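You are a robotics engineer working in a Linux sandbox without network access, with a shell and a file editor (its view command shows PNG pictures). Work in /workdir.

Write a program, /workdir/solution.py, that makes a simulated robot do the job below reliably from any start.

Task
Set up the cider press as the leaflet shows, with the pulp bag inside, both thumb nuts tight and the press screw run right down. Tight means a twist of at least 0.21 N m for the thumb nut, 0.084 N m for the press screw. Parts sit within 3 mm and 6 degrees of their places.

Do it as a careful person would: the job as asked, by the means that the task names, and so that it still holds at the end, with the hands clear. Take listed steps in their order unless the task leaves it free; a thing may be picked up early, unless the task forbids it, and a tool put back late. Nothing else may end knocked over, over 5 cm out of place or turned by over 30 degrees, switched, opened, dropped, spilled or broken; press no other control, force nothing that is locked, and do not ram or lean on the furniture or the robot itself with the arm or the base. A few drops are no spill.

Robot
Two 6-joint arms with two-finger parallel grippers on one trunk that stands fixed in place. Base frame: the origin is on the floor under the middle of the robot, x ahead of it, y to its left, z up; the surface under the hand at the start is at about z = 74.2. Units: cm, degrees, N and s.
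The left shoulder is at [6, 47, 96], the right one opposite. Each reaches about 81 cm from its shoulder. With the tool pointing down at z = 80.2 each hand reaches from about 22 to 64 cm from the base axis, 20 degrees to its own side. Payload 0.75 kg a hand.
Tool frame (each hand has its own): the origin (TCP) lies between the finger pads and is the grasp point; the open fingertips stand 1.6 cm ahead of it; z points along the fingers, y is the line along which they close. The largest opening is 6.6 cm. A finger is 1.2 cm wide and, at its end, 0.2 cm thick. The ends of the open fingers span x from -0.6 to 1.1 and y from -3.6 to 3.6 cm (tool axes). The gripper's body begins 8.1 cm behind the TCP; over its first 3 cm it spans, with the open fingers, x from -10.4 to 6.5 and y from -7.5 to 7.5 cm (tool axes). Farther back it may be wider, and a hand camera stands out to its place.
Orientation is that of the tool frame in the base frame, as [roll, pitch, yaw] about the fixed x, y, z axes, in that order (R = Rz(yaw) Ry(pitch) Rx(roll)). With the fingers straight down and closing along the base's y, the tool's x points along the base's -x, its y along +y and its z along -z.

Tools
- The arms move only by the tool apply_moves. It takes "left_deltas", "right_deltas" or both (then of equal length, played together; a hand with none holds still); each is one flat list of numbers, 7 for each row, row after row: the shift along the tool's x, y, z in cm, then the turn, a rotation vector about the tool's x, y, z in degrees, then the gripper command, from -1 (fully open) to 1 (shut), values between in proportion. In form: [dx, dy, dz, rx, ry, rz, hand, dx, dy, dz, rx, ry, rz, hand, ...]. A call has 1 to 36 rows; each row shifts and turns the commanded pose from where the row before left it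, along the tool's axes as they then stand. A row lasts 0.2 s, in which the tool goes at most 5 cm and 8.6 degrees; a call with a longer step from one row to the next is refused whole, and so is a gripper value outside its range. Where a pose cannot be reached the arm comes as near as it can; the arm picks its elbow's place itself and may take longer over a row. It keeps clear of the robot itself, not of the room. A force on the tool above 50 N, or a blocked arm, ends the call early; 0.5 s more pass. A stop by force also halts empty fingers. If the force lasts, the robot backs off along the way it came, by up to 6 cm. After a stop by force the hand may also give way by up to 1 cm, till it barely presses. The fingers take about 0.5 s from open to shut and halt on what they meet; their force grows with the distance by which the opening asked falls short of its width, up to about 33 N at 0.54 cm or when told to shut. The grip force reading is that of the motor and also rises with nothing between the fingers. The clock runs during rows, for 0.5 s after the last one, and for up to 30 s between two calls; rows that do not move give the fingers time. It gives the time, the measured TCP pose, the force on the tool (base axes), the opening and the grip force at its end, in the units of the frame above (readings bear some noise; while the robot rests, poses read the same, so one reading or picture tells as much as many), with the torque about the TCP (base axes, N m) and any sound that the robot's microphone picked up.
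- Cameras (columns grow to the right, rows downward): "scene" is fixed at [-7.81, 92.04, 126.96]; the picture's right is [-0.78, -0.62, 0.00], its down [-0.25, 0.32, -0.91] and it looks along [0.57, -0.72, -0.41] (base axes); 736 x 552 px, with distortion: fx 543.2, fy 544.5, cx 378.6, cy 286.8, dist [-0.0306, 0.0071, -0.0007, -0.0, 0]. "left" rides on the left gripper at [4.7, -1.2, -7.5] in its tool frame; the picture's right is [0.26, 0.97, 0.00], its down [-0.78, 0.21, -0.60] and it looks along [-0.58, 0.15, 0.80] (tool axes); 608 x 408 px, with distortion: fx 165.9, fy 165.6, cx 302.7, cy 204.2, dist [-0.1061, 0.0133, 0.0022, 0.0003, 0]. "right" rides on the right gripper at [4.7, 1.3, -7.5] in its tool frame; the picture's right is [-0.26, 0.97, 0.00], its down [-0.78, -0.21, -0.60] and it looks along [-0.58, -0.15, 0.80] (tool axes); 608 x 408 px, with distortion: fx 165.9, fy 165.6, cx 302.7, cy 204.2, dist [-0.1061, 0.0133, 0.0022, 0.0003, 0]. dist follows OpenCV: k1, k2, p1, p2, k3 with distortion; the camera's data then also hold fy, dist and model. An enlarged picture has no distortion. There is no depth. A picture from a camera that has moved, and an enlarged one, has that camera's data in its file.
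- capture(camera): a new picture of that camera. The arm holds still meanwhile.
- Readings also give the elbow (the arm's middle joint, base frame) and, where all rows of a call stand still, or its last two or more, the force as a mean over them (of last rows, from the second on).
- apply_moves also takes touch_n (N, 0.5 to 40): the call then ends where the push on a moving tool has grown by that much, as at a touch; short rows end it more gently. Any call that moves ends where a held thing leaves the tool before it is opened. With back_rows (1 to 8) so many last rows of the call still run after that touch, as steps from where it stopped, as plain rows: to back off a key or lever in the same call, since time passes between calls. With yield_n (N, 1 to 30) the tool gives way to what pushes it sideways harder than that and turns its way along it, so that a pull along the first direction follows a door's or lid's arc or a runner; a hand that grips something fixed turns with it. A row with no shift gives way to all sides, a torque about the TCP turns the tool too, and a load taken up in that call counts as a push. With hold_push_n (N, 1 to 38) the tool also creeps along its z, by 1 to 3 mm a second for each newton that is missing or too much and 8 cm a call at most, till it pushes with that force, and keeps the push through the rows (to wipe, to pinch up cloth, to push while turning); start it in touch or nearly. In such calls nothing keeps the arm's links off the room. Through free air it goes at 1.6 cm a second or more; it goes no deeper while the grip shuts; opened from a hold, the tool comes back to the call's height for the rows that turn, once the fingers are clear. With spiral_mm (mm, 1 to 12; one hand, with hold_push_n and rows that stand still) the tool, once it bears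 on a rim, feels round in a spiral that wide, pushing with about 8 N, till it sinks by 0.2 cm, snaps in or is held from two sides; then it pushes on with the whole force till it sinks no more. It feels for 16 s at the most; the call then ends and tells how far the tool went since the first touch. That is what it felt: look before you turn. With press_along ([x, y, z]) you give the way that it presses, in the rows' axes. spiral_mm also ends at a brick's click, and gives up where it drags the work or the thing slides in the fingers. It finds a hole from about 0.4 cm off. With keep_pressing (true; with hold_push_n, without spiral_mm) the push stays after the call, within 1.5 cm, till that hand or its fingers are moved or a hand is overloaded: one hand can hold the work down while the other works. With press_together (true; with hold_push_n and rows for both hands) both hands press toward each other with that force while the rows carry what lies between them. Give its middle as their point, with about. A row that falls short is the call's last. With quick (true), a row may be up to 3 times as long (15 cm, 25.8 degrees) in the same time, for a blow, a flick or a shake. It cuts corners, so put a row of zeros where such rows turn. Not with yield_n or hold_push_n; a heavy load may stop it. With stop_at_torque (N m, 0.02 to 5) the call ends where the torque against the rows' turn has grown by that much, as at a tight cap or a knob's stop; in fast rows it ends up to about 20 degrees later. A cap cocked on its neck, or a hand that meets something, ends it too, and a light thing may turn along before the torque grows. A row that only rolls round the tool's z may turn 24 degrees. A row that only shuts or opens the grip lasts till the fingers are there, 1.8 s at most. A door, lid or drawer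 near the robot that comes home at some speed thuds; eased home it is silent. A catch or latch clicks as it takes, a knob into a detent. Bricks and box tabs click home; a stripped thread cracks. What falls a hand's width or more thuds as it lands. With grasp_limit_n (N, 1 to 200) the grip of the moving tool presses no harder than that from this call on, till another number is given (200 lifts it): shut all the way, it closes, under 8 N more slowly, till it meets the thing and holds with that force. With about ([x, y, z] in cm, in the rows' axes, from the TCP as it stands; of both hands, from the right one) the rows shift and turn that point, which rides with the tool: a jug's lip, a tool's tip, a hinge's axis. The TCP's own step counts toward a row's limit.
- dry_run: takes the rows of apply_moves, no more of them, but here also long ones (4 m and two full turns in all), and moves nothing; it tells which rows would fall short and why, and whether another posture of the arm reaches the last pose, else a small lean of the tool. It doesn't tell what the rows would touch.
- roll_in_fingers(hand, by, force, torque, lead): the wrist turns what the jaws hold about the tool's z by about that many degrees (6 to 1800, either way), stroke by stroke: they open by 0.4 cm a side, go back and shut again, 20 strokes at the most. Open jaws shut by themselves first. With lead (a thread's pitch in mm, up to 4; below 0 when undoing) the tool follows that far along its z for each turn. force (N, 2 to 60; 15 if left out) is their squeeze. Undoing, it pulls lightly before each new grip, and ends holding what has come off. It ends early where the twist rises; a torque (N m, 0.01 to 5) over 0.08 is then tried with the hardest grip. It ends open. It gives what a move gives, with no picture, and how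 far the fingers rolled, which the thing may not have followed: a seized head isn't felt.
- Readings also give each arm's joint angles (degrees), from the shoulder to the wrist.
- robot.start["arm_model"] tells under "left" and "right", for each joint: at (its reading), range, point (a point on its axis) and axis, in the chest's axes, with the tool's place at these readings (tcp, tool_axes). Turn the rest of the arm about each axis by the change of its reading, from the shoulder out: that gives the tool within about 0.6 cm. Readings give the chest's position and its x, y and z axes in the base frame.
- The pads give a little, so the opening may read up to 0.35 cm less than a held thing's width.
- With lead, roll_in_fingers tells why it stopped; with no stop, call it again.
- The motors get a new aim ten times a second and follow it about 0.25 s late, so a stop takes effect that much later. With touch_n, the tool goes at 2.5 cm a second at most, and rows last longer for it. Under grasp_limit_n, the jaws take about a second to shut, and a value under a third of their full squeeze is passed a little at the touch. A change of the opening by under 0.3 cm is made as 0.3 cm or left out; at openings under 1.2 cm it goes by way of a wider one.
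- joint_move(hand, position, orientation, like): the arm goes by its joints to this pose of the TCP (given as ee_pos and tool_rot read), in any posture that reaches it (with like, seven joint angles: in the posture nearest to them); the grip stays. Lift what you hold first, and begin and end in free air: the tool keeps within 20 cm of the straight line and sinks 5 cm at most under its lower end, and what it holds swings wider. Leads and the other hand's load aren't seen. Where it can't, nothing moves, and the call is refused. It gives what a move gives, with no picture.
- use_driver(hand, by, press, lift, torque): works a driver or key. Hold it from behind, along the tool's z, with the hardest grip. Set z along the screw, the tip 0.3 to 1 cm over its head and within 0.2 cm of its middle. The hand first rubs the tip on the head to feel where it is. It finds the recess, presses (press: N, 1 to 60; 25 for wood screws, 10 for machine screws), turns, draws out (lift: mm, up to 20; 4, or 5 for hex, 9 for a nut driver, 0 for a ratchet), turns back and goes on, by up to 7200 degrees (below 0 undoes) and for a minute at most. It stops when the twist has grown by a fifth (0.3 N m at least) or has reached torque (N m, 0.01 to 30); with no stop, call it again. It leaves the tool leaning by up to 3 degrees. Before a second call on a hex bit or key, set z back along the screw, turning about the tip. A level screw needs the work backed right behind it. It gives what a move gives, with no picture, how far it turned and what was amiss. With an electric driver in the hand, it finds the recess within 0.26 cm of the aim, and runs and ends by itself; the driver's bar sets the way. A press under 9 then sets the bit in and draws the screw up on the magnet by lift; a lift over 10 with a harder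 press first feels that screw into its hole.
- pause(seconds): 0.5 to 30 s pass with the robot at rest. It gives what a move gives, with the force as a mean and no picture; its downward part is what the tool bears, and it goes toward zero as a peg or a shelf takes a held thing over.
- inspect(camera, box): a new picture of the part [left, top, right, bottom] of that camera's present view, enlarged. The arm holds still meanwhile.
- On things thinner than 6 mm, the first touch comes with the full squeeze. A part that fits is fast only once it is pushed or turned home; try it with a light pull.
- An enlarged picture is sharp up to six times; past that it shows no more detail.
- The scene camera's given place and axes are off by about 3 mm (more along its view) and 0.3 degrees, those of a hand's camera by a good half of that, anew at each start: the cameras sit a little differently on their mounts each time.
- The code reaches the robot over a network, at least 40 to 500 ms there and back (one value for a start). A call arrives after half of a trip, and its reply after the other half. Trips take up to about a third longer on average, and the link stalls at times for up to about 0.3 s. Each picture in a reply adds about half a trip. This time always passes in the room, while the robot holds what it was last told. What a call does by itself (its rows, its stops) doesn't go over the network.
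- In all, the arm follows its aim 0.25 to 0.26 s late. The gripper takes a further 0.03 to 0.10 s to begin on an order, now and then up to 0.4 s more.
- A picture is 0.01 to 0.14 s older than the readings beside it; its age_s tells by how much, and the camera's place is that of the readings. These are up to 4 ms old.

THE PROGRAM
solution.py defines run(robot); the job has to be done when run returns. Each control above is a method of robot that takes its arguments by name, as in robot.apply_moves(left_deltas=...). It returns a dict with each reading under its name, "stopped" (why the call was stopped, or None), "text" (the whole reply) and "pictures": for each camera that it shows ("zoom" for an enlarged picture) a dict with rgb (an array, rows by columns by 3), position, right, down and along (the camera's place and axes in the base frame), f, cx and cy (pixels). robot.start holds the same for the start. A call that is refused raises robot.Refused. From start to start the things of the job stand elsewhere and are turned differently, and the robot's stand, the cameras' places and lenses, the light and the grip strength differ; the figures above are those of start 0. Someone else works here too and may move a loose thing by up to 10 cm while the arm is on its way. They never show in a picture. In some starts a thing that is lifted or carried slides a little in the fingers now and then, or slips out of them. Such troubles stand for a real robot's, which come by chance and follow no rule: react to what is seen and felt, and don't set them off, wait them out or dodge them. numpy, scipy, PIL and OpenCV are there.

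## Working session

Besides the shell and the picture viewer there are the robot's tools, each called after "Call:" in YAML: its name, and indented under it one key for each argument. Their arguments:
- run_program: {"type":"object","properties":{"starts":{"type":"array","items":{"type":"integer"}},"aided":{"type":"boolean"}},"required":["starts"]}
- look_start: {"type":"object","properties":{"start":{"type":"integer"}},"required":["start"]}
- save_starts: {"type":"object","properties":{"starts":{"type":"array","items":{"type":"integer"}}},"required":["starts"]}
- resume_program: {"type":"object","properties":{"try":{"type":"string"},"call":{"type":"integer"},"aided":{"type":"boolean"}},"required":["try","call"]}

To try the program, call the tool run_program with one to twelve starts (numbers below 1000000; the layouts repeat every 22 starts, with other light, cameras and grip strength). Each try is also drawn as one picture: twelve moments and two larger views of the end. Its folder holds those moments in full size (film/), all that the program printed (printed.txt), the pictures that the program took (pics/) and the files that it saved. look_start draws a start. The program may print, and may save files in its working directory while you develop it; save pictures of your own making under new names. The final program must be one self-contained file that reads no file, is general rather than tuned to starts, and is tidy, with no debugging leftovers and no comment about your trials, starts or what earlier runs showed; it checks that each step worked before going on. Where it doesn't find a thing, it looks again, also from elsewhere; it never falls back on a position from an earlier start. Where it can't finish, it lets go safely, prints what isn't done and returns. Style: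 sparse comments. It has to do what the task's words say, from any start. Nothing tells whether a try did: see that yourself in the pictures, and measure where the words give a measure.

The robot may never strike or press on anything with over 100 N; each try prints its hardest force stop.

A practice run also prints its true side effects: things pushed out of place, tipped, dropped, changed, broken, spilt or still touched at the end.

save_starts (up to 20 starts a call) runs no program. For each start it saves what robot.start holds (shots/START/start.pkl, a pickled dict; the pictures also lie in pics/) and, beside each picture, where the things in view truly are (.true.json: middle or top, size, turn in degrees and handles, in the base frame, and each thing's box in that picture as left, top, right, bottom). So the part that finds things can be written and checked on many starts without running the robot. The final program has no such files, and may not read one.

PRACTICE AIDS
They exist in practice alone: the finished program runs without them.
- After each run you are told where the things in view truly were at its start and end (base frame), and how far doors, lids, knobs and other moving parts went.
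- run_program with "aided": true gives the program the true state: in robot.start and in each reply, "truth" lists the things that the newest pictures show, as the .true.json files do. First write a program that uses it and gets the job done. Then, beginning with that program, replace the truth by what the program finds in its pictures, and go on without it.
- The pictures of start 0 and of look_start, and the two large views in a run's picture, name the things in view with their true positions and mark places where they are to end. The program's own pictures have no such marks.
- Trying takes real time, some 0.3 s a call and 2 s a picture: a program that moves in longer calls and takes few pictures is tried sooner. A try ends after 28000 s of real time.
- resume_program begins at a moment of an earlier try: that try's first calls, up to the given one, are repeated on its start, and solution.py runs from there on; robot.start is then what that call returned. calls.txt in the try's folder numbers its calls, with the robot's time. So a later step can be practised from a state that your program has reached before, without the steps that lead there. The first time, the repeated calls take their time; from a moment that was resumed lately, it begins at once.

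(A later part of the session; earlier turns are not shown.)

View /workdir/tmp/sc0.png

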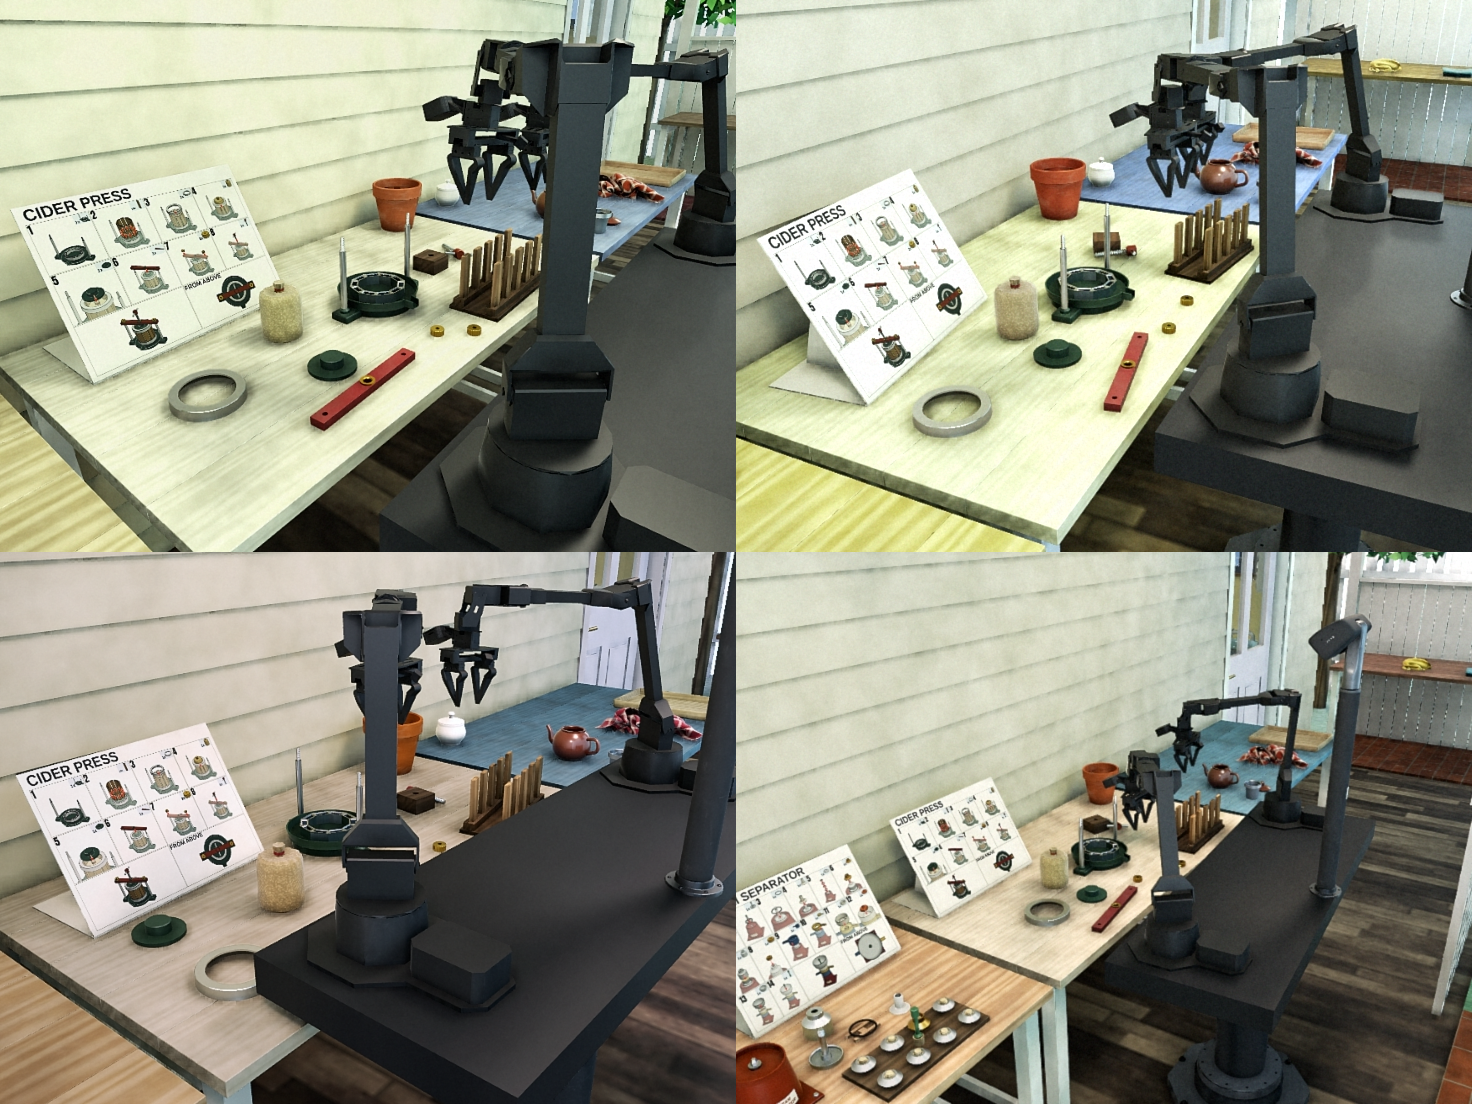

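View /workdir/tmp/sc1.png

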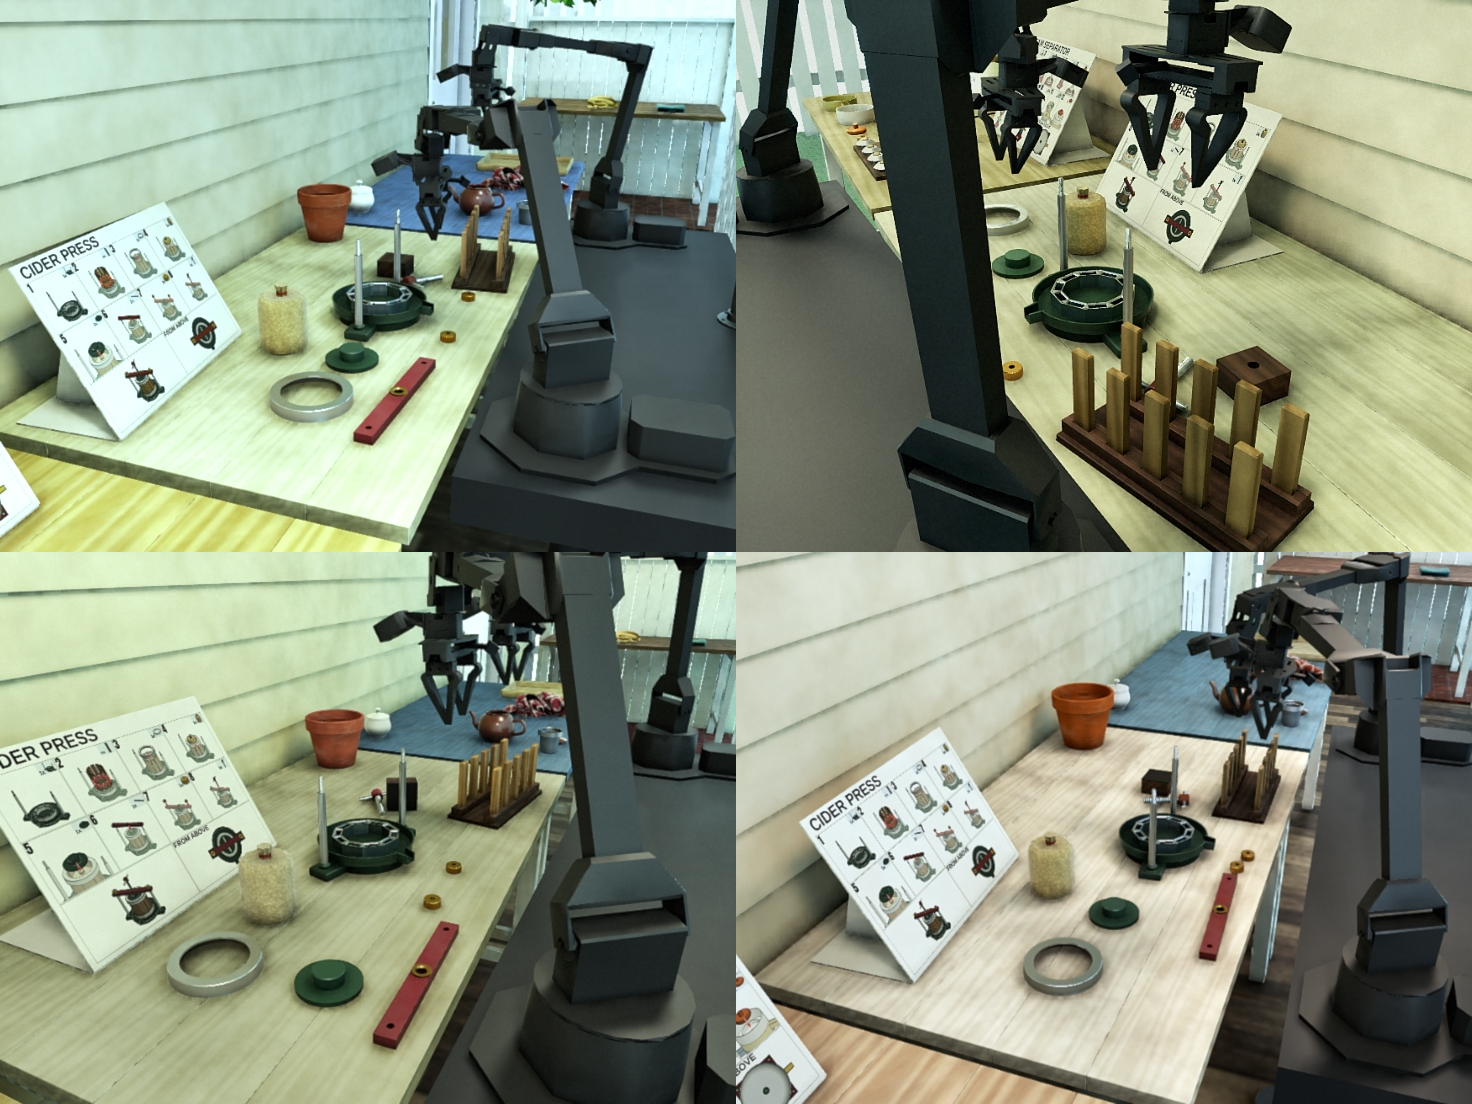

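View /workdir/tmp/sc2.png

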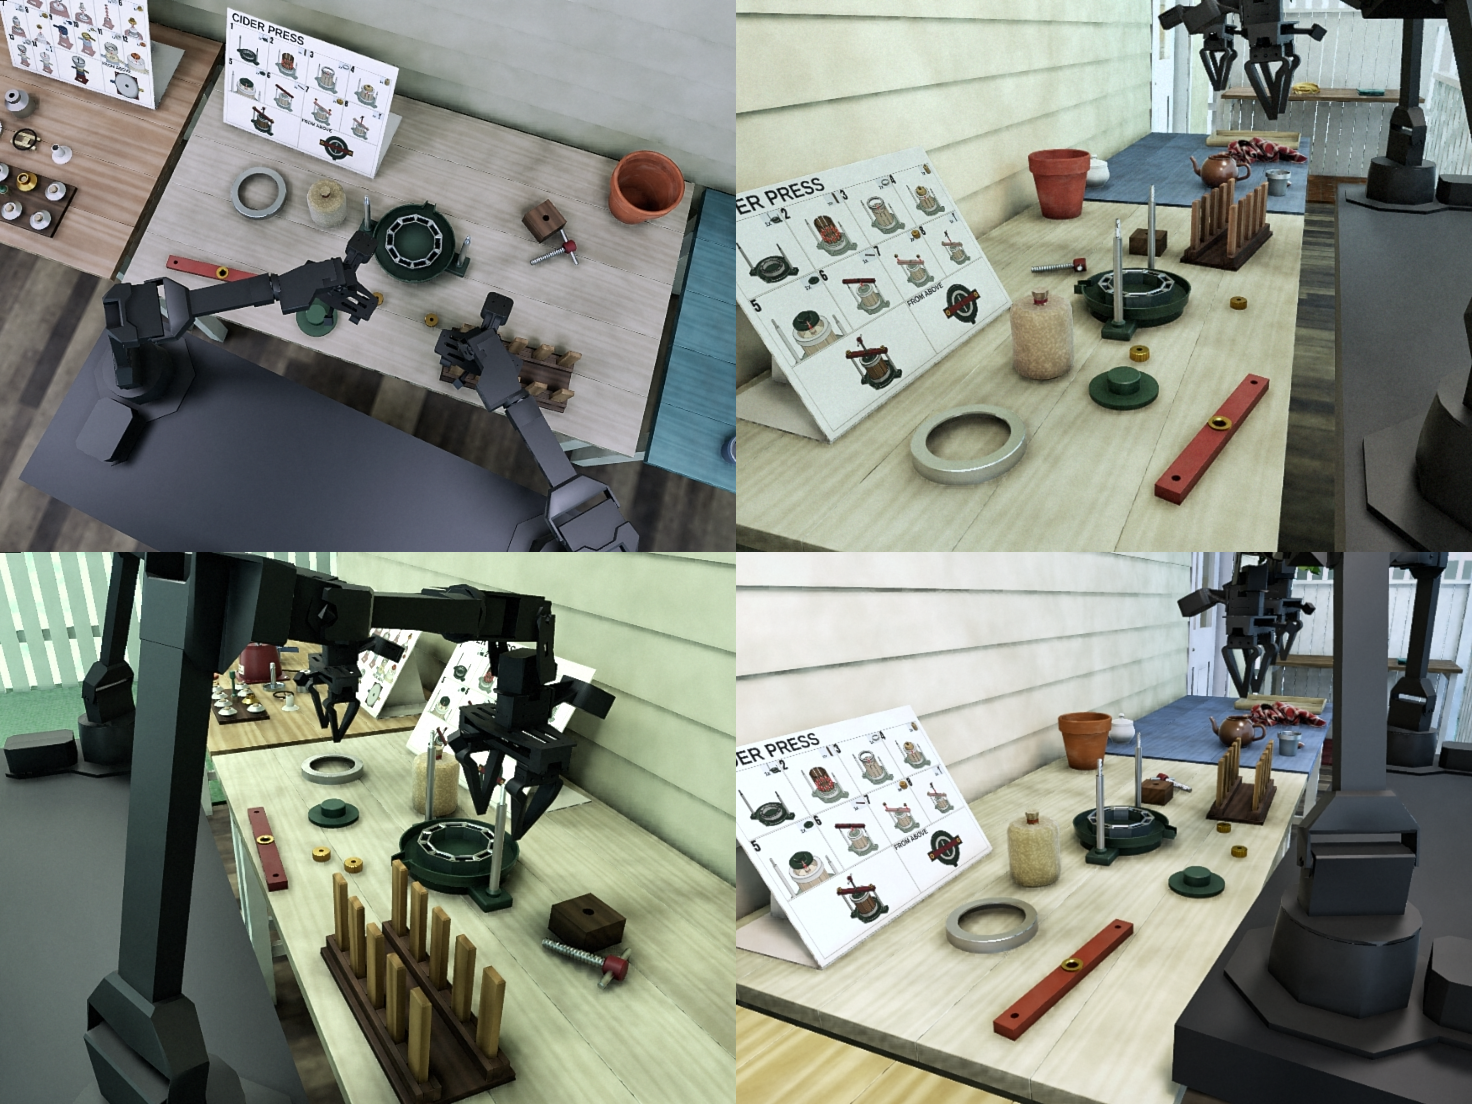

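```bash
cd /workdir; cat > tmp/truths.py <<'EOF'
import pickle, json, numpy as np, cv2, sys
for s in map(int,sys.argv[1:]):
    d=pickle.load(open(f'shots/{s}/start.pkl','rb'))
    print('---',s, d['left_ee_pos'], d['right_ee_pos'], d['chest position'], {k:v for k,v in d['pictures']['scene'].items() if k in('position','along','f')}, d['pictures']['left']['f'], d['pictures']['left']['rgb'].shape)
    seen=[]
    for c in ['scene','left','right']:
        for t in json.load(open(f'shots/{s}/pics/000_{c}.true.json'))['things']:
            t.pop('box',None)
            if t not in seen: seen.append(t)
    st=[t for t in seen if t['name']=='oak stave']
    print('staves',len(st),st[0]['centre'],st[-1]['centre'],st[0]['size'],st[0]['yaw'],st[0]['foot_top_z'])
    for t in seen:
        if t['name']!='oak stave': print('  ',t['name'],t['centre'],t['size'],t['yaw'],t['tilt'],t['foot_top_z'], {k:v for k,v in t.items() if k not in ('name','centre','size','yaw','tilt','foot_top_z')})
EOF
python3 tmp/truths.py 0 1 2 3 4 5 6 7 8 9 10 11
```

```text
--- 0 [31.22, 16.6, 106.29] [33.4, -11.07, 103.3] [-0.03, -0.01, 96.0] {'position': array([ -7.81,  92.04, 126.96]), 'along': array([ 0.5663, -0.7161, -0.408 ]), 'f': 543.2} 165.9 (408, 608, 3)
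staves 10 [37.2, -3.8, 80.8] [45.2, -24.7, 80.8] [2.4, 0.9, 11.3] -89.0 [75.2, 86.5]
   press base [60.3, 6.2, 83.4] [25.4, 19.6, 18.3] -91.0 0 [74.2, 92.5] {}
   top hoop [60.3, 52.0, 75.1] [12.6, 12.6, 1.8] 32.0 0 [74.2, 76.0] {}
   pulp bag [66.6, 29.7, 80.0] [8.4, 8.4, 11.6] -49.0 0 [74.2, 85.8] {}
   pressing plate [50.4, 32.7, 75.6] [8.9, 8.9, 2.6] 7.0 0 [74.2, 76.9] {}
   crossbeam [41.3, 33.7, 75.1] [25.4, 2.8, 1.8] -88.0 0 [74.2, 76.0] {}
   thumb nut [42.4, 10.6, 74.9] [2.8, 2.8, 1.3] 137.0 0 [74.2, 75.6] {}
--- 1 [31.61, 15.73, 103.21] [38.1, -16.79, 98.72] [0.01, -0.01, 95.99] {'position': array([ -9.69, 133.84, 138.63]), 'along': array([ 0.373 , -0.8338, -0.4071]), 'f': 730.2} 165.9 (408, 608, 3)
staves 10 [33.3, -12.5, 79.9] [37.9, -34.1, 79.9] [2.4, 0.9, 11.1] -98.0 [74.3, 85.5]
   press base [52.5, 7.9, 82.4] [25.0, 19.3, 18.0] -89.0 0 [73.4, 91.4] {}
   top hoop [53.6, 55.7, 74.3] [12.4, 12.4, 1.8] 44.0 0 [73.4, 75.2] {}
   pulp bag [58.7, 27.2, 79.1] [8.3, 8.3, 11.4] -85.0 0 [73.4, 84.8] {}
   pressing plate [47.2, 32.5, 74.7] [8.8, 8.8, 2.6] 85.0 0 [73.4, 76.0] {}
   crossbeam [33.4, 32.3, 74.3] [25.0, 2.8, 1.8] 102.0 0 [73.4, 75.2] {}
   thumb nut [32.3, 14.9, 74.1] [2.8, 2.8, 1.3] -19.0 0 [73.4, 74.7] {}
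--- 2 [31.1, 16.85, 105.48] [33.25, -11.68, 104.16] [-0.0, -0.0, 96.01] {'position': array([-51.17, 113.  , 137.81]), 'along': array([ 0.6001, -0.6908, -0.4034]), 'f': 730.2} 165.9 (408, 608, 3)
staves 10 [24.3, -15.6, 80.7] [36.2, -35.0, 80.7] [2.5, 1.0, 11.5] -78.0 [75.0, 86.4]
   press base [51.8, 10.3, 83.3] [25.8, 19.9, 18.5] -10.0 0 [74.0, 92.5] {}
   top hoop [26.8, 56.7, 74.9] [12.8, 12.8, 1.8] 154.0 0 [74.0, 75.8] {}
   pulp bag [38.7, 36.7, 79.9] [8.5, 8.5, 11.7] 176.0 0 [74.0, 85.7] {}
   pressing plate [46.5, 57.5, 75.3] [9.1, 9.1, 2.7] 9.0 0 [74.0, 76.7] {}
   crossbeam [22.9, 23.2, 74.9] [25.8, 2.9, 1.8] -76.0 0 [74.0, 75.8] {}
   thumb nut [31.3, -1.0, 74.7] [2.9, 2.9, 1.3] 18.0 0 [74.0, 75.3] {}
--- 3 [34.4, 7.34, 97.07] [35.77, -32.32, 102.64] [-0.0, 0.01, 96.01] {'position': array([-54.88, 189.3 , 180.99]), 'along': array([ 0.4327, -0.807 , -0.4019]), 'f': 730.2} 165.9 (408, 608, 3)
staves 10 [30.3, -25.0, 81.9] [37.7, -47.5, 81.9] [2.6, 1.0, 12.0] -91.0 [75.9, 87.9]
   press base [54.2, -3.7, 84.6] [26.9, 20.7, 19.3] -90.0 0 [74.9, 94.2] {}
   top hoop [50.4, 35.6, 75.9] [13.3, 13.3, 1.9] 144.0 0 [74.9, 76.8] {}
   pulp bag [58.9, 18.1, 81.0] [8.9, 8.9, 12.3] -170.0 0 [74.9, 87.2] {}
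   pressing plate [44.5, 19.7, 76.3] [9.5, 9.5, 2.8] 173.0 0 [74.9, 77.7] {}
   crossbeam [33.9, 24.2, 75.9] [26.9, 3.0, 1.9] -86.0 0 [74.9, 76.8] {}
   thumb nut [36.7, 4.1, 75.6] [3.0, 3.0, 1.4] -29.0 0 [74.9, 76.3] {}
--- 4 [34.86, 4.8, 96.95] [32.48, -34.32, 110.06] [-0.01, 0.01, 96.01] {'position': array([  3.18, 130.57, 133.26]), 'along': array([ 0.3006, -0.888 , -0.348 ]), 'f': 730.2} 165.9 (408, 608, 3)
staves 10 [26.7, -26.6, 82.0] [36.8, -48.8, 82.0] [2.7, 1.0, 12.3] -85.0 [75.8, 88.1]
   press base [46.7, -2.8, 84.7] [27.6, 21.3, 19.8] -91.0 0 [74.8, 94.7] {}
   top hoop [46.6, 34.9, 75.8] [13.7, 13.7, 1.9] 5.0 0 [74.8, 76.8] {}
   pulp bag [59.6, 17.7, 81.1] [9.1, 9.1, 12.6] -82.0 0 [74.8, 87.4] {}
   pressing plate [45.3, 19.5, 76.3] [9.7, 9.7, 2.9] -93.0 0 [74.8, 77.7] {}
   crossbeam [33.1, 30.6, 75.8] [27.6, 3.1, 1.9] 85.0 0 [74.8, 76.8] {}
   thumb nut [31.0, 4.8, 75.5] [3.1, 3.1, 1.4] -114.0 0 [74.8, 76.3] {}
--- 5 [33.81, 9.8, 98.35] [34.23, -28.34, 108.13] [0.0, -0.01, 96.0] {'position': array([ -3.81, -78.44, 127.22]), 'along': array([ 0.467 ,  0.7523, -0.4648]), 'f': 678.1} 165.9 (408, 608, 3)
staves 10 [26.6, -23.2, 80.4] [39.3, -43.0, 80.4] [2.6, 1.0, 11.8] -77.0 [74.5, 86.3]
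   press base [42.0, 2.3, 83.1] [26.6, 20.5, 19.1] -95.0 0 [73.5, 92.6] {}
   top hoop [44.8, 45.0, 74.4] [13.2, 13.2, 1.9] -153.0 0 [73.5, 75.4] {}
   pulp bag [54.1, 25.0, 79.6] [8.8, 8.8, 12.1] -54.0 0 [73.5, 85.6] {}
   pressing plate [39.8, 23.9, 74.9] [9.4, 9.4, 2.8] -113.0 0 [73.5, 76.3] {}
   crossbeam [28.0, 36.8, 74.4] [26.6, 3.0, 1.9] 92.0 0 [73.5, 75.4] {}
   thumb nut [27.8, 9.9, 74.2] [3.0, 3.0, 1.4] -16.0 0 [73.5, 74.9] {}
--- 6 [34.41, 7.29, 103.54] [34.53, -23.42, 103.88] [0.01, -0.01, 96.01] {'position': array([  5.32,  89.64, 121.48]), 'along': array([ 0.407 , -0.8149, -0.4126]), 'f': 592.4} 165.9 (408, 608, 3)
staves 10 [35.1, -22.6, 80.1] [39.8, -44.3, 80.1] [2.4, 0.9, 11.2] -97.0 [74.5, 85.7]
   press base [51.4, 2.2, 82.7] [25.2, 19.4, 18.1] -104.0 0 [73.6, 91.7] {}
   top hoop [54.2, 41.3, 74.5] [12.5, 12.5, 1.8] 59.0 0 [73.6, 75.4] {}
   pulp bag [56.0, 26.7, 79.3] [8.3, 8.3, 11.5] -90.0 0 [73.6, 85.1] {}
   pressing plate [38.8, 37.8, 74.9] [8.9, 8.9, 2.6] 94.0 0 [73.6, 76.2] {}
   crossbeam [28.5, 31.9, 74.5] [25.2, 2.8, 1.8] -86.0 0 [73.6, 75.4] {}
   thumb nut [34.3, 13.6, 74.3] [2.8, 2.8, 1.3] -140.0 0 [73.6, 74.9] {}
--- 7 [28.11, 6.27, 105.33] [36.16, -20.67, 99.65] [0.02, -0.01, 96.01] {'position': array([ 17.17, 124.46, 146.54]), 'along': array([ 0.267 , -0.8376, -0.4766]), 'f': 730.2} 165.9 (408, 608, 3)
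staves 10 [30.8, -21.7, 80.4] [37.5, -42.9, 80.4] [2.4, 0.9, 11.2] -92.0 [74.8, 86.0]
   press base [46.3, -2.0, 82.9] [25.2, 19.4, 18.1] -87.0 0 [73.8, 92.0] {}
   top hoop [52.3, 40.2, 74.7] [12.5, 12.5, 1.8] 111.0 0 [73.9, 75.6] {}
   pulp bag [62.6, 18.9, 79.6] [8.3, 8.3, 11.5] -89.0 0 [73.8, 85.3] {}
   pressing plate [49.2, 23.7, 75.2] [8.9, 8.9, 2.6] -44.0 0 [73.8, 76.5] {}
   crossbeam [31.6, 18.4, 74.7] [25.2, 2.8, 1.8] 92.0 0 [73.8, 75.6] {}
   thumb nut [30.0, -3.3, 74.5] [2.8, 2.8, 1.3] -147.0 0 [73.9, 75.2] {}
--- 8 [32.94, 12.69, 101.36] [31.74, -15.37, 102.27] [0.01, 0.01, 96.01] {'position': array([  5.59,  -8.52, 224.85]), 'along': array([ 0.256 ,  0.116 , -0.9597]), 'f': 664.7} 165.9 (408, 608, 3)
staves 10 [35.1, -13.8, 81.3] [46.7, -35.2, 81.3] [2.7, 1.0, 12.3] -81.0 [75.1, 87.4]
   press base [60.0, 6.8, 84.0] [27.6, 21.3, 19.9] 91.0 0 [74.1, 94.0] {}
   top hoop [56.5, 47.1, 75.1] [13.7, 13.7, 1.9] 155.0 0 [74.1, 76.1] {}
   pulp bag [59.3, 29.3, 80.4] [9.1, 9.1, 12.6] -88.0 0 [74.1, 86.7] {}
   pressing plate [34.4, 20.5, 75.6] [9.7, 9.7, 2.9] 131.0 0 [74.1, 77.0] {}
   crossbeam [34.5, 45.2, 75.1] [27.6, 3.1, 1.9] -79.0 0 [74.1, 76.1] {}
   thumb nut [43.8, 9.4, 74.8] [3.1, 3.1, 1.4] 12.0 0 [74.1, 75.6] {}
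--- 9 [28.57, 3.69, 106.87] [42.08, -32.74, 107.23] [-0.0, -0.02, 96.0] {'position': array([ 22.5 ,  91.9 , 115.94]), 'along': array([ 0.2806, -0.8831, -0.3761]), 'f': 631.4} 165.9 (408, 608, 3)
staves 10 [36.9, -26.0, 79.9] [40.5, -48.2, 79.9] [2.5, 0.9, 11.3] -100.0 [74.2, 85.6]
   press base [49.8, -1.4, 82.5] [25.5, 19.6, 18.3] 92.0 0 [73.3, 91.6] {}
   top hoop [56.1, 41.1, 74.2] [12.7, 12.7, 1.8] 13.0 0 [73.3, 75.1] {}
   pulp bag [55.5, 21.8, 79.1] [8.4, 8.4, 11.6] -63.0 0 [73.3, 84.9] {}
   pressing plate [43.1, 24.7, 74.6] [9.0, 9.0, 2.6] 96.0 0 [73.3, 75.9] {}
   crossbeam [29.9, 30.6, 74.2] [25.5, 2.8, 1.8] -104.0 0 [73.3, 75.1] {}
   thumb nut [43.7, 15.3, 74.0] [2.8, 2.8, 1.3] -44.0 0 [73.3, 74.6] {}
--- 10 [39.05, 14.46, 95.65] [44.36, -27.66, 98.76] [-0.01, -0.01, 96.0] {'position': array([  9.78, -80.59, 129.19]), 'along': array([ 0.3254,  0.8132, -0.4825]), 'f': 649.9} 165.9 (408, 608, 3)
staves 10 [30.0, -15.4, 80.7] [38.6, -38.0, 80.7] [2.7, 1.0, 12.2] -89.0 [74.5, 86.8]
   press base [54.9, 0.9, 83.4] [27.6, 21.2, 19.8] -91.0 0 [73.5, 93.3] {}
   top hoop [48.7, 46.5, 74.5] [13.7, 13.7, 1.9] 175.0 0 [73.5, 75.5] {}
   pulp bag [61.6, 22.1, 79.8] [9.1, 9.1, 12.6] 105.0 0 [73.5, 86.1] {}
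   pressing plate [42.1, 25.7, 74.9] [9.7, 9.7, 2.9] -18.0 0 [73.5, 76.4] {}
   crossbeam [27.3, 18.3, 74.5] [27.6, 3.1, 1.9] -95.0 0 [73.5, 75.5] {}
   thumb nut [35.4, 11.8, 74.2] [3.1, 3.1, 1.4] 174.0 0 [73.5, 74.9] {}
--- 11 [27.57, 8.51, 105.81] [29.85, -18.96, 108.36] [0.0, 0.01, 95.99] {'position': array([  2.43, 101.12, 117.81]), 'along': array([ 0.4297, -0.8243, -0.3687]), 'f': 602.6} 165.9 (408, 608, 3)
staves 10 [31.8, -19.9, 80.9] [42.3, -40.4, 80.9] [2.5, 1.0, 11.6] -82.0 [75.1, 86.7]
   press base [51.3, 2.7, 83.5] [26.2, 20.2, 18.8] -82.0 0 [74.1, 92.9] {}
   top hoop [52.8, 41.9, 75.0] [13.0, 13.0, 1.8] 38.0 0 [74.1, 76.0] {}
   pulp bag [56.8, 25.1, 80.1] [8.6, 8.6, 11.9] 139.0 0 [74.1, 86.1] {}
   pressing plate [31.7, 15.5, 75.5] [9.2, 9.2, 2.7] -14.0 0 [74.1, 76.8] {}
   crossbeam [36.6, 46.7, 75.0] [26.2, 2.9, 1.8] 87.0 0 [74.1, 76.0] {}
   thumb nut [29.3, -0.3, 74.8] [2.9, 2.9, 1.4] -78.0 0 [74.1, 75.5] {}
```

```bash
cd /workdir; cat > solution.py <<'EOF'
import pickle, json, time, os
import numpy as np, cv2
from scipy.spatial.transform import Rotation as Rot
def pose(r,h):
    T=np.eye(4); T[:3,:3]=Rot.from_euler('xyz',r[h+'_tool_rot'],degrees=True).as_matrix(); T[:3,3]=r[h+'_ee_pos']; return T
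def rows(A,B,g,step=3.0,ang=6.0):
    d=np.linalg.norm(B[:3,3]-A[:3,3]); rv=Rot.from_matrix(A[:3,:3].T@B[:3,:3]).as_rotvec()
    n=max(1,int(np.ceil(max(d/step,np.degrees(np.linalg.norm(rv))/ang))))
    out=[];R=A[:3,:3].copy()
    for i in range(n):
        out+=list(R.T@(B[:3,3]-A[:3,3])/n)+list(np.degrees(rv)/n)+[g]
        R=R@Rot.from_rotvec(rv/n).as_matrix()
    return [float(x) for x in out]
def run(robot):
    print(os.getcwd(), os.cpu_count())
    r=robot.start
    C=pose(r,'left')
    def go(B,g=-1,**k):
        nonlocal C,r
        t=time.time()
        r=robot.apply_moves(left_deltas=rows(C,B,g),**k); C=B.copy()
        P=pose(r,'left')
        print('real %.1f'%(time.time()-t),'t',r['time'],'cmd',np.round(B[:3,3],2),'err',np.round(P[:3,3]-B[:3,3],2),np.round(np.degrees(Rot.from_matrix(P[:3,:3]@B[:3,:3].T).as_rotvec()),1),r['left_joint angles'],r['left_wrist_force'],r['stopped'],list(r.get('pictures',{}).keys()))
    B=np.eye(4);B[:3,:3]=np.diag([-1,1,-1.]);B[:3,3]=[52,8,100]
    go(B); print(r['text'])
    go(B); go(B)
    for ax in range(3):
        for d in [0.1]*8+[-0.1]*8:
            B[ax,3]+=d; go(B)
    t=time.time();r=robot.capture(camera='left');print(time.time()-t, r['text'])
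    t=time.time();r=robot.inspect(camera='left',box=[200,100,404,236]);print(time.time()-t, r['text'], {k:v for k,v in r['pictures']['zoom'].items() if k!='rgb'}, r['pictures']['zoom']['rgb'].shape)
    t=time.time();r=robot.inspect(camera='left',box=[250,120,352,188]);print(time.time()-t, r['text'])
    t=time.time();r=robot.inspect(camera='left',box=[150,50,454,254]);print(time.time()-t, r['text'])
    go(B,1)
    t=time.time();r=robot.capture(camera='left');print(time.time()-t, r['text'])
    r=robot.inspect(camera='scene',box=[230,60,470,240])
    r=robot.dry_run(left_deltas=[0,0,0,0,0,170,1, -40,0,0,0,0,0,1]);print(r)
EOF
```

```text
(no output)
```

Call:
run_program:
  starts: [0]
  aided: true

```text
start 0: the program ran to its end; ended at 50 s after 59 calls; force stops 0; side effects: none; picture: runs/003_start0/film.png
truly, at the start (base frame, cm): press base middle [60.3, 6.2, 83.4], turned -91.0 degrees; oak stave middle [37.2, -3.8, 80.8], turned -89.0 degrees; oak stave middle [37.3, -9.1, 80.8], turned -89.0 degrees; oak stave middle [37.4, -14.3, 80.8], turned -89.0 degrees; oak stave middle [37.5, -19.6, 80.8], turned -89.0 degrees; oak stave middle [37.7, -24.9, 80.8], turned -89.0 degrees; oak stave middle [44.7, -3.6, 80.8], turned -89.0 degrees; oak stave middle [44.8, -8.9, 80.8], turned -89.0 degrees; oak stave middle [44.9, -14.2, 80.8], turned -89.0 degrees; oak stave middle [45.1, -19.4, 80.8], turned -89.0 degrees; oak stave middle [45.2, -24.7, 80.8], turned -89.0 degrees; top hoop middle [60.3, 52.0, 75.1], turned 32.0 degrees; pulp bag middle [66.6, 29.7, 80.0], turned -49.0 degrees; pressing plate middle [50.4, 32.7, 75.6], turned 7.0 degrees; crossbeam middle [41.3, 33.7, 75.1], turned -88.0 degrees; thumb nut middle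 [42.4, 10.6, 74.9], turned 137.0 degrees
truly, at the end (base frame, cm): press base middle [60.3, 6.2, 83.4], turned -91.0 degrees; oak stave middle [37.2, -3.8, 80.8], turned -89.0 degrees; oak stave middle [37.3, -9.1, 80.8], turned -89.0 degrees; oak stave middle [37.4, -14.3, 80.8], turned -89.0 degrees; oak stave middle [37.5, -19.6, 80.8], turned -89.0 degrees; oak stave middle [37.7, -24.9, 80.8], turned -89.0 degrees; oak stave middle [44.7, -3.6, 80.8], turned -89.0 degrees; oak stave middle [44.8, -8.9, 80.8], turned -89.0 degrees; oak stave middle [44.9, -14.2, 80.8], turned -89.0 degrees; oak stave middle [45.1, -19.4, 80.8], turned -89.0 degrees; oak stave middle [45.2, -24.7, 80.8], turned -89.0 degrees; top hoop middle [60.3, 52.0, 75.1], turned 32.0 degrees; pulp bag middle [66.6, 29.7, 80.0], turned -49.0 degrees; pressing plate middle [50.4, 32.7, 75.6], turned 7.0 degrees; crossbeam middle [41.3, 33.7, 75.1], turned -88.0 degrees; thumb nut middle [42.4, 10.6, 74.9], turned 137.0 degrees
times; it has an f, cx and cy of its own
0.5173139572143555 1.62 times; it has an f, cx and cy of its own
real 0.9 t 49.4 cmd [ 52.   8. 100.] err [-5.64  2.36 -0.01] [1.  1.4 0.1] [42.2, 48.2, 0.0, 25.6, 0.2, 108.1, 42.2] [1.8, -2.0, -0.9] None []
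0.7988183498382568 taken
{'stopped': None, 'text': 'every row is in reach', 'every row is in reach': '', 'truth': [{'name': 'press base', 'centre': [60.3, 6.2, 83.4], 'size': [25.4, 19.6, 18.3], 'yaw': -91.0, 'tilt': 0, 'foot_top_z': [74.2, 92.5]}, {'name': 'oak stave', 'centre': [37.2, -3.8, 80.8], 'size': [2.4, 0.9, 11.3], 'yaw': -89.0, 'tilt': 0, 'foot_top_z': [75.2, 86.5]}, {'name': 'oak stave', 'centre': [37.3, -9.1, 80.8], 'size': [2.4, 0.9, 11.3], 'yaw': -89.0, 'tilt': 0, 'foot_top_z': [75.2, 86.5]}, {'name': 'oak stave', 'centre': [37.4, -14.3, 80.8], 'size': [2.4, 0.9, 11.3], 'yaw': -89.0, 'tilt': 0, 'foot_top_z': [75.2, 86.5]}, {'name': 'oak stave', 'centre': [37.5, -19.6, 80.8], 'size': [2.4, 0.9, 11.3], 'yaw': -89.0, 'tilt': 0, 'foot_top_z': [75.2, 86.5]}, {'name': 'oak stave', 'centre': [37.7, -24.9, 80.8], 'size': [2.4, 0.9, 11.3], 'yaw': -89.0, 'tilt': 0, 'foot_top_z': [75.2, 86.5]}, {'name': 'oak stave', 'centre': [44.7, -3.6, 80.8], 'size': [2.4, 0.9, 11.3], 'yaw': -89.0, 'tilt': 0, 'foot_top_z': [75.2, 86.5]}, {'name': 'oak stave', 'centre': [44.8, -8.9, 80.8], 'size': [2.4, 0.9, 11.3], 'yaw': -89.0, 'tilt': 0, 'foot_top_z': [75.2, 86.5]}, {'name': 'oak stave', 'centre': [44.9, -14.2, 80.8], 'size': [2.4, 0.9, 11.3], 'yaw': -89.0, 'tilt': 0, 'foot_top_z': [75.2, 86.5]}, {'name': 'oak stave', 'centre': [45.1, -19.4, 80.8], 'size': [2.4, 0.9, 11.3], 'yaw': -89.0, 'tilt': 0, 'foot_top_z': [75.2, 86.5]}, {'name': 'oak stave', 'centre': [45.2, -24.7, 80.8], 'size': [2.4, 0.9, 11.3], 'yaw': -89.0, 'tilt': 0, 'foot_top_z': [75.2, 86.5]}, {'name': 'top hoop', 'centre': [60.3, 52.0, 75.1], 'size': [12.6, 12.6, 1.8], 'yaw': 32.0, 'tilt': 0, 'foot_top_z': [74.2, 76.0]}, {'name': 'pulp bag', 'centre': [66.6, 29.7, 80.0], 'size': [8.4, 8.4, 11.6], 'yaw': -49.0, 'tilt':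 0, 'foot_top_z': [74.2, 85.8]}, {'name': 'pressing plate', 'centre': [50.4, 32.7, 75.6], 'size': [8.9, 8.9, 2.6], 'yaw': 7.0, 'tilt': 0, 'foot_top_z': [74.2, 76.9]}, {'name': 'crossbeam', 'centre': [41.3, 33.7, 75.1], 'size': [25.4, 2.8, 1.8], 'yaw': -88.0, 'tilt': 0, 'foot_top_z': [74.2, 76.0]}, {'name': 'thumb nut', 'centre': [42.4, 10.6, 74.9], 'size': [2.8, 2.8, 1.3], 'yaw': 137.0, 'tilt': 0, 'foot_top_z': [74.2, 75.6]}], 'pictures': {}}
```

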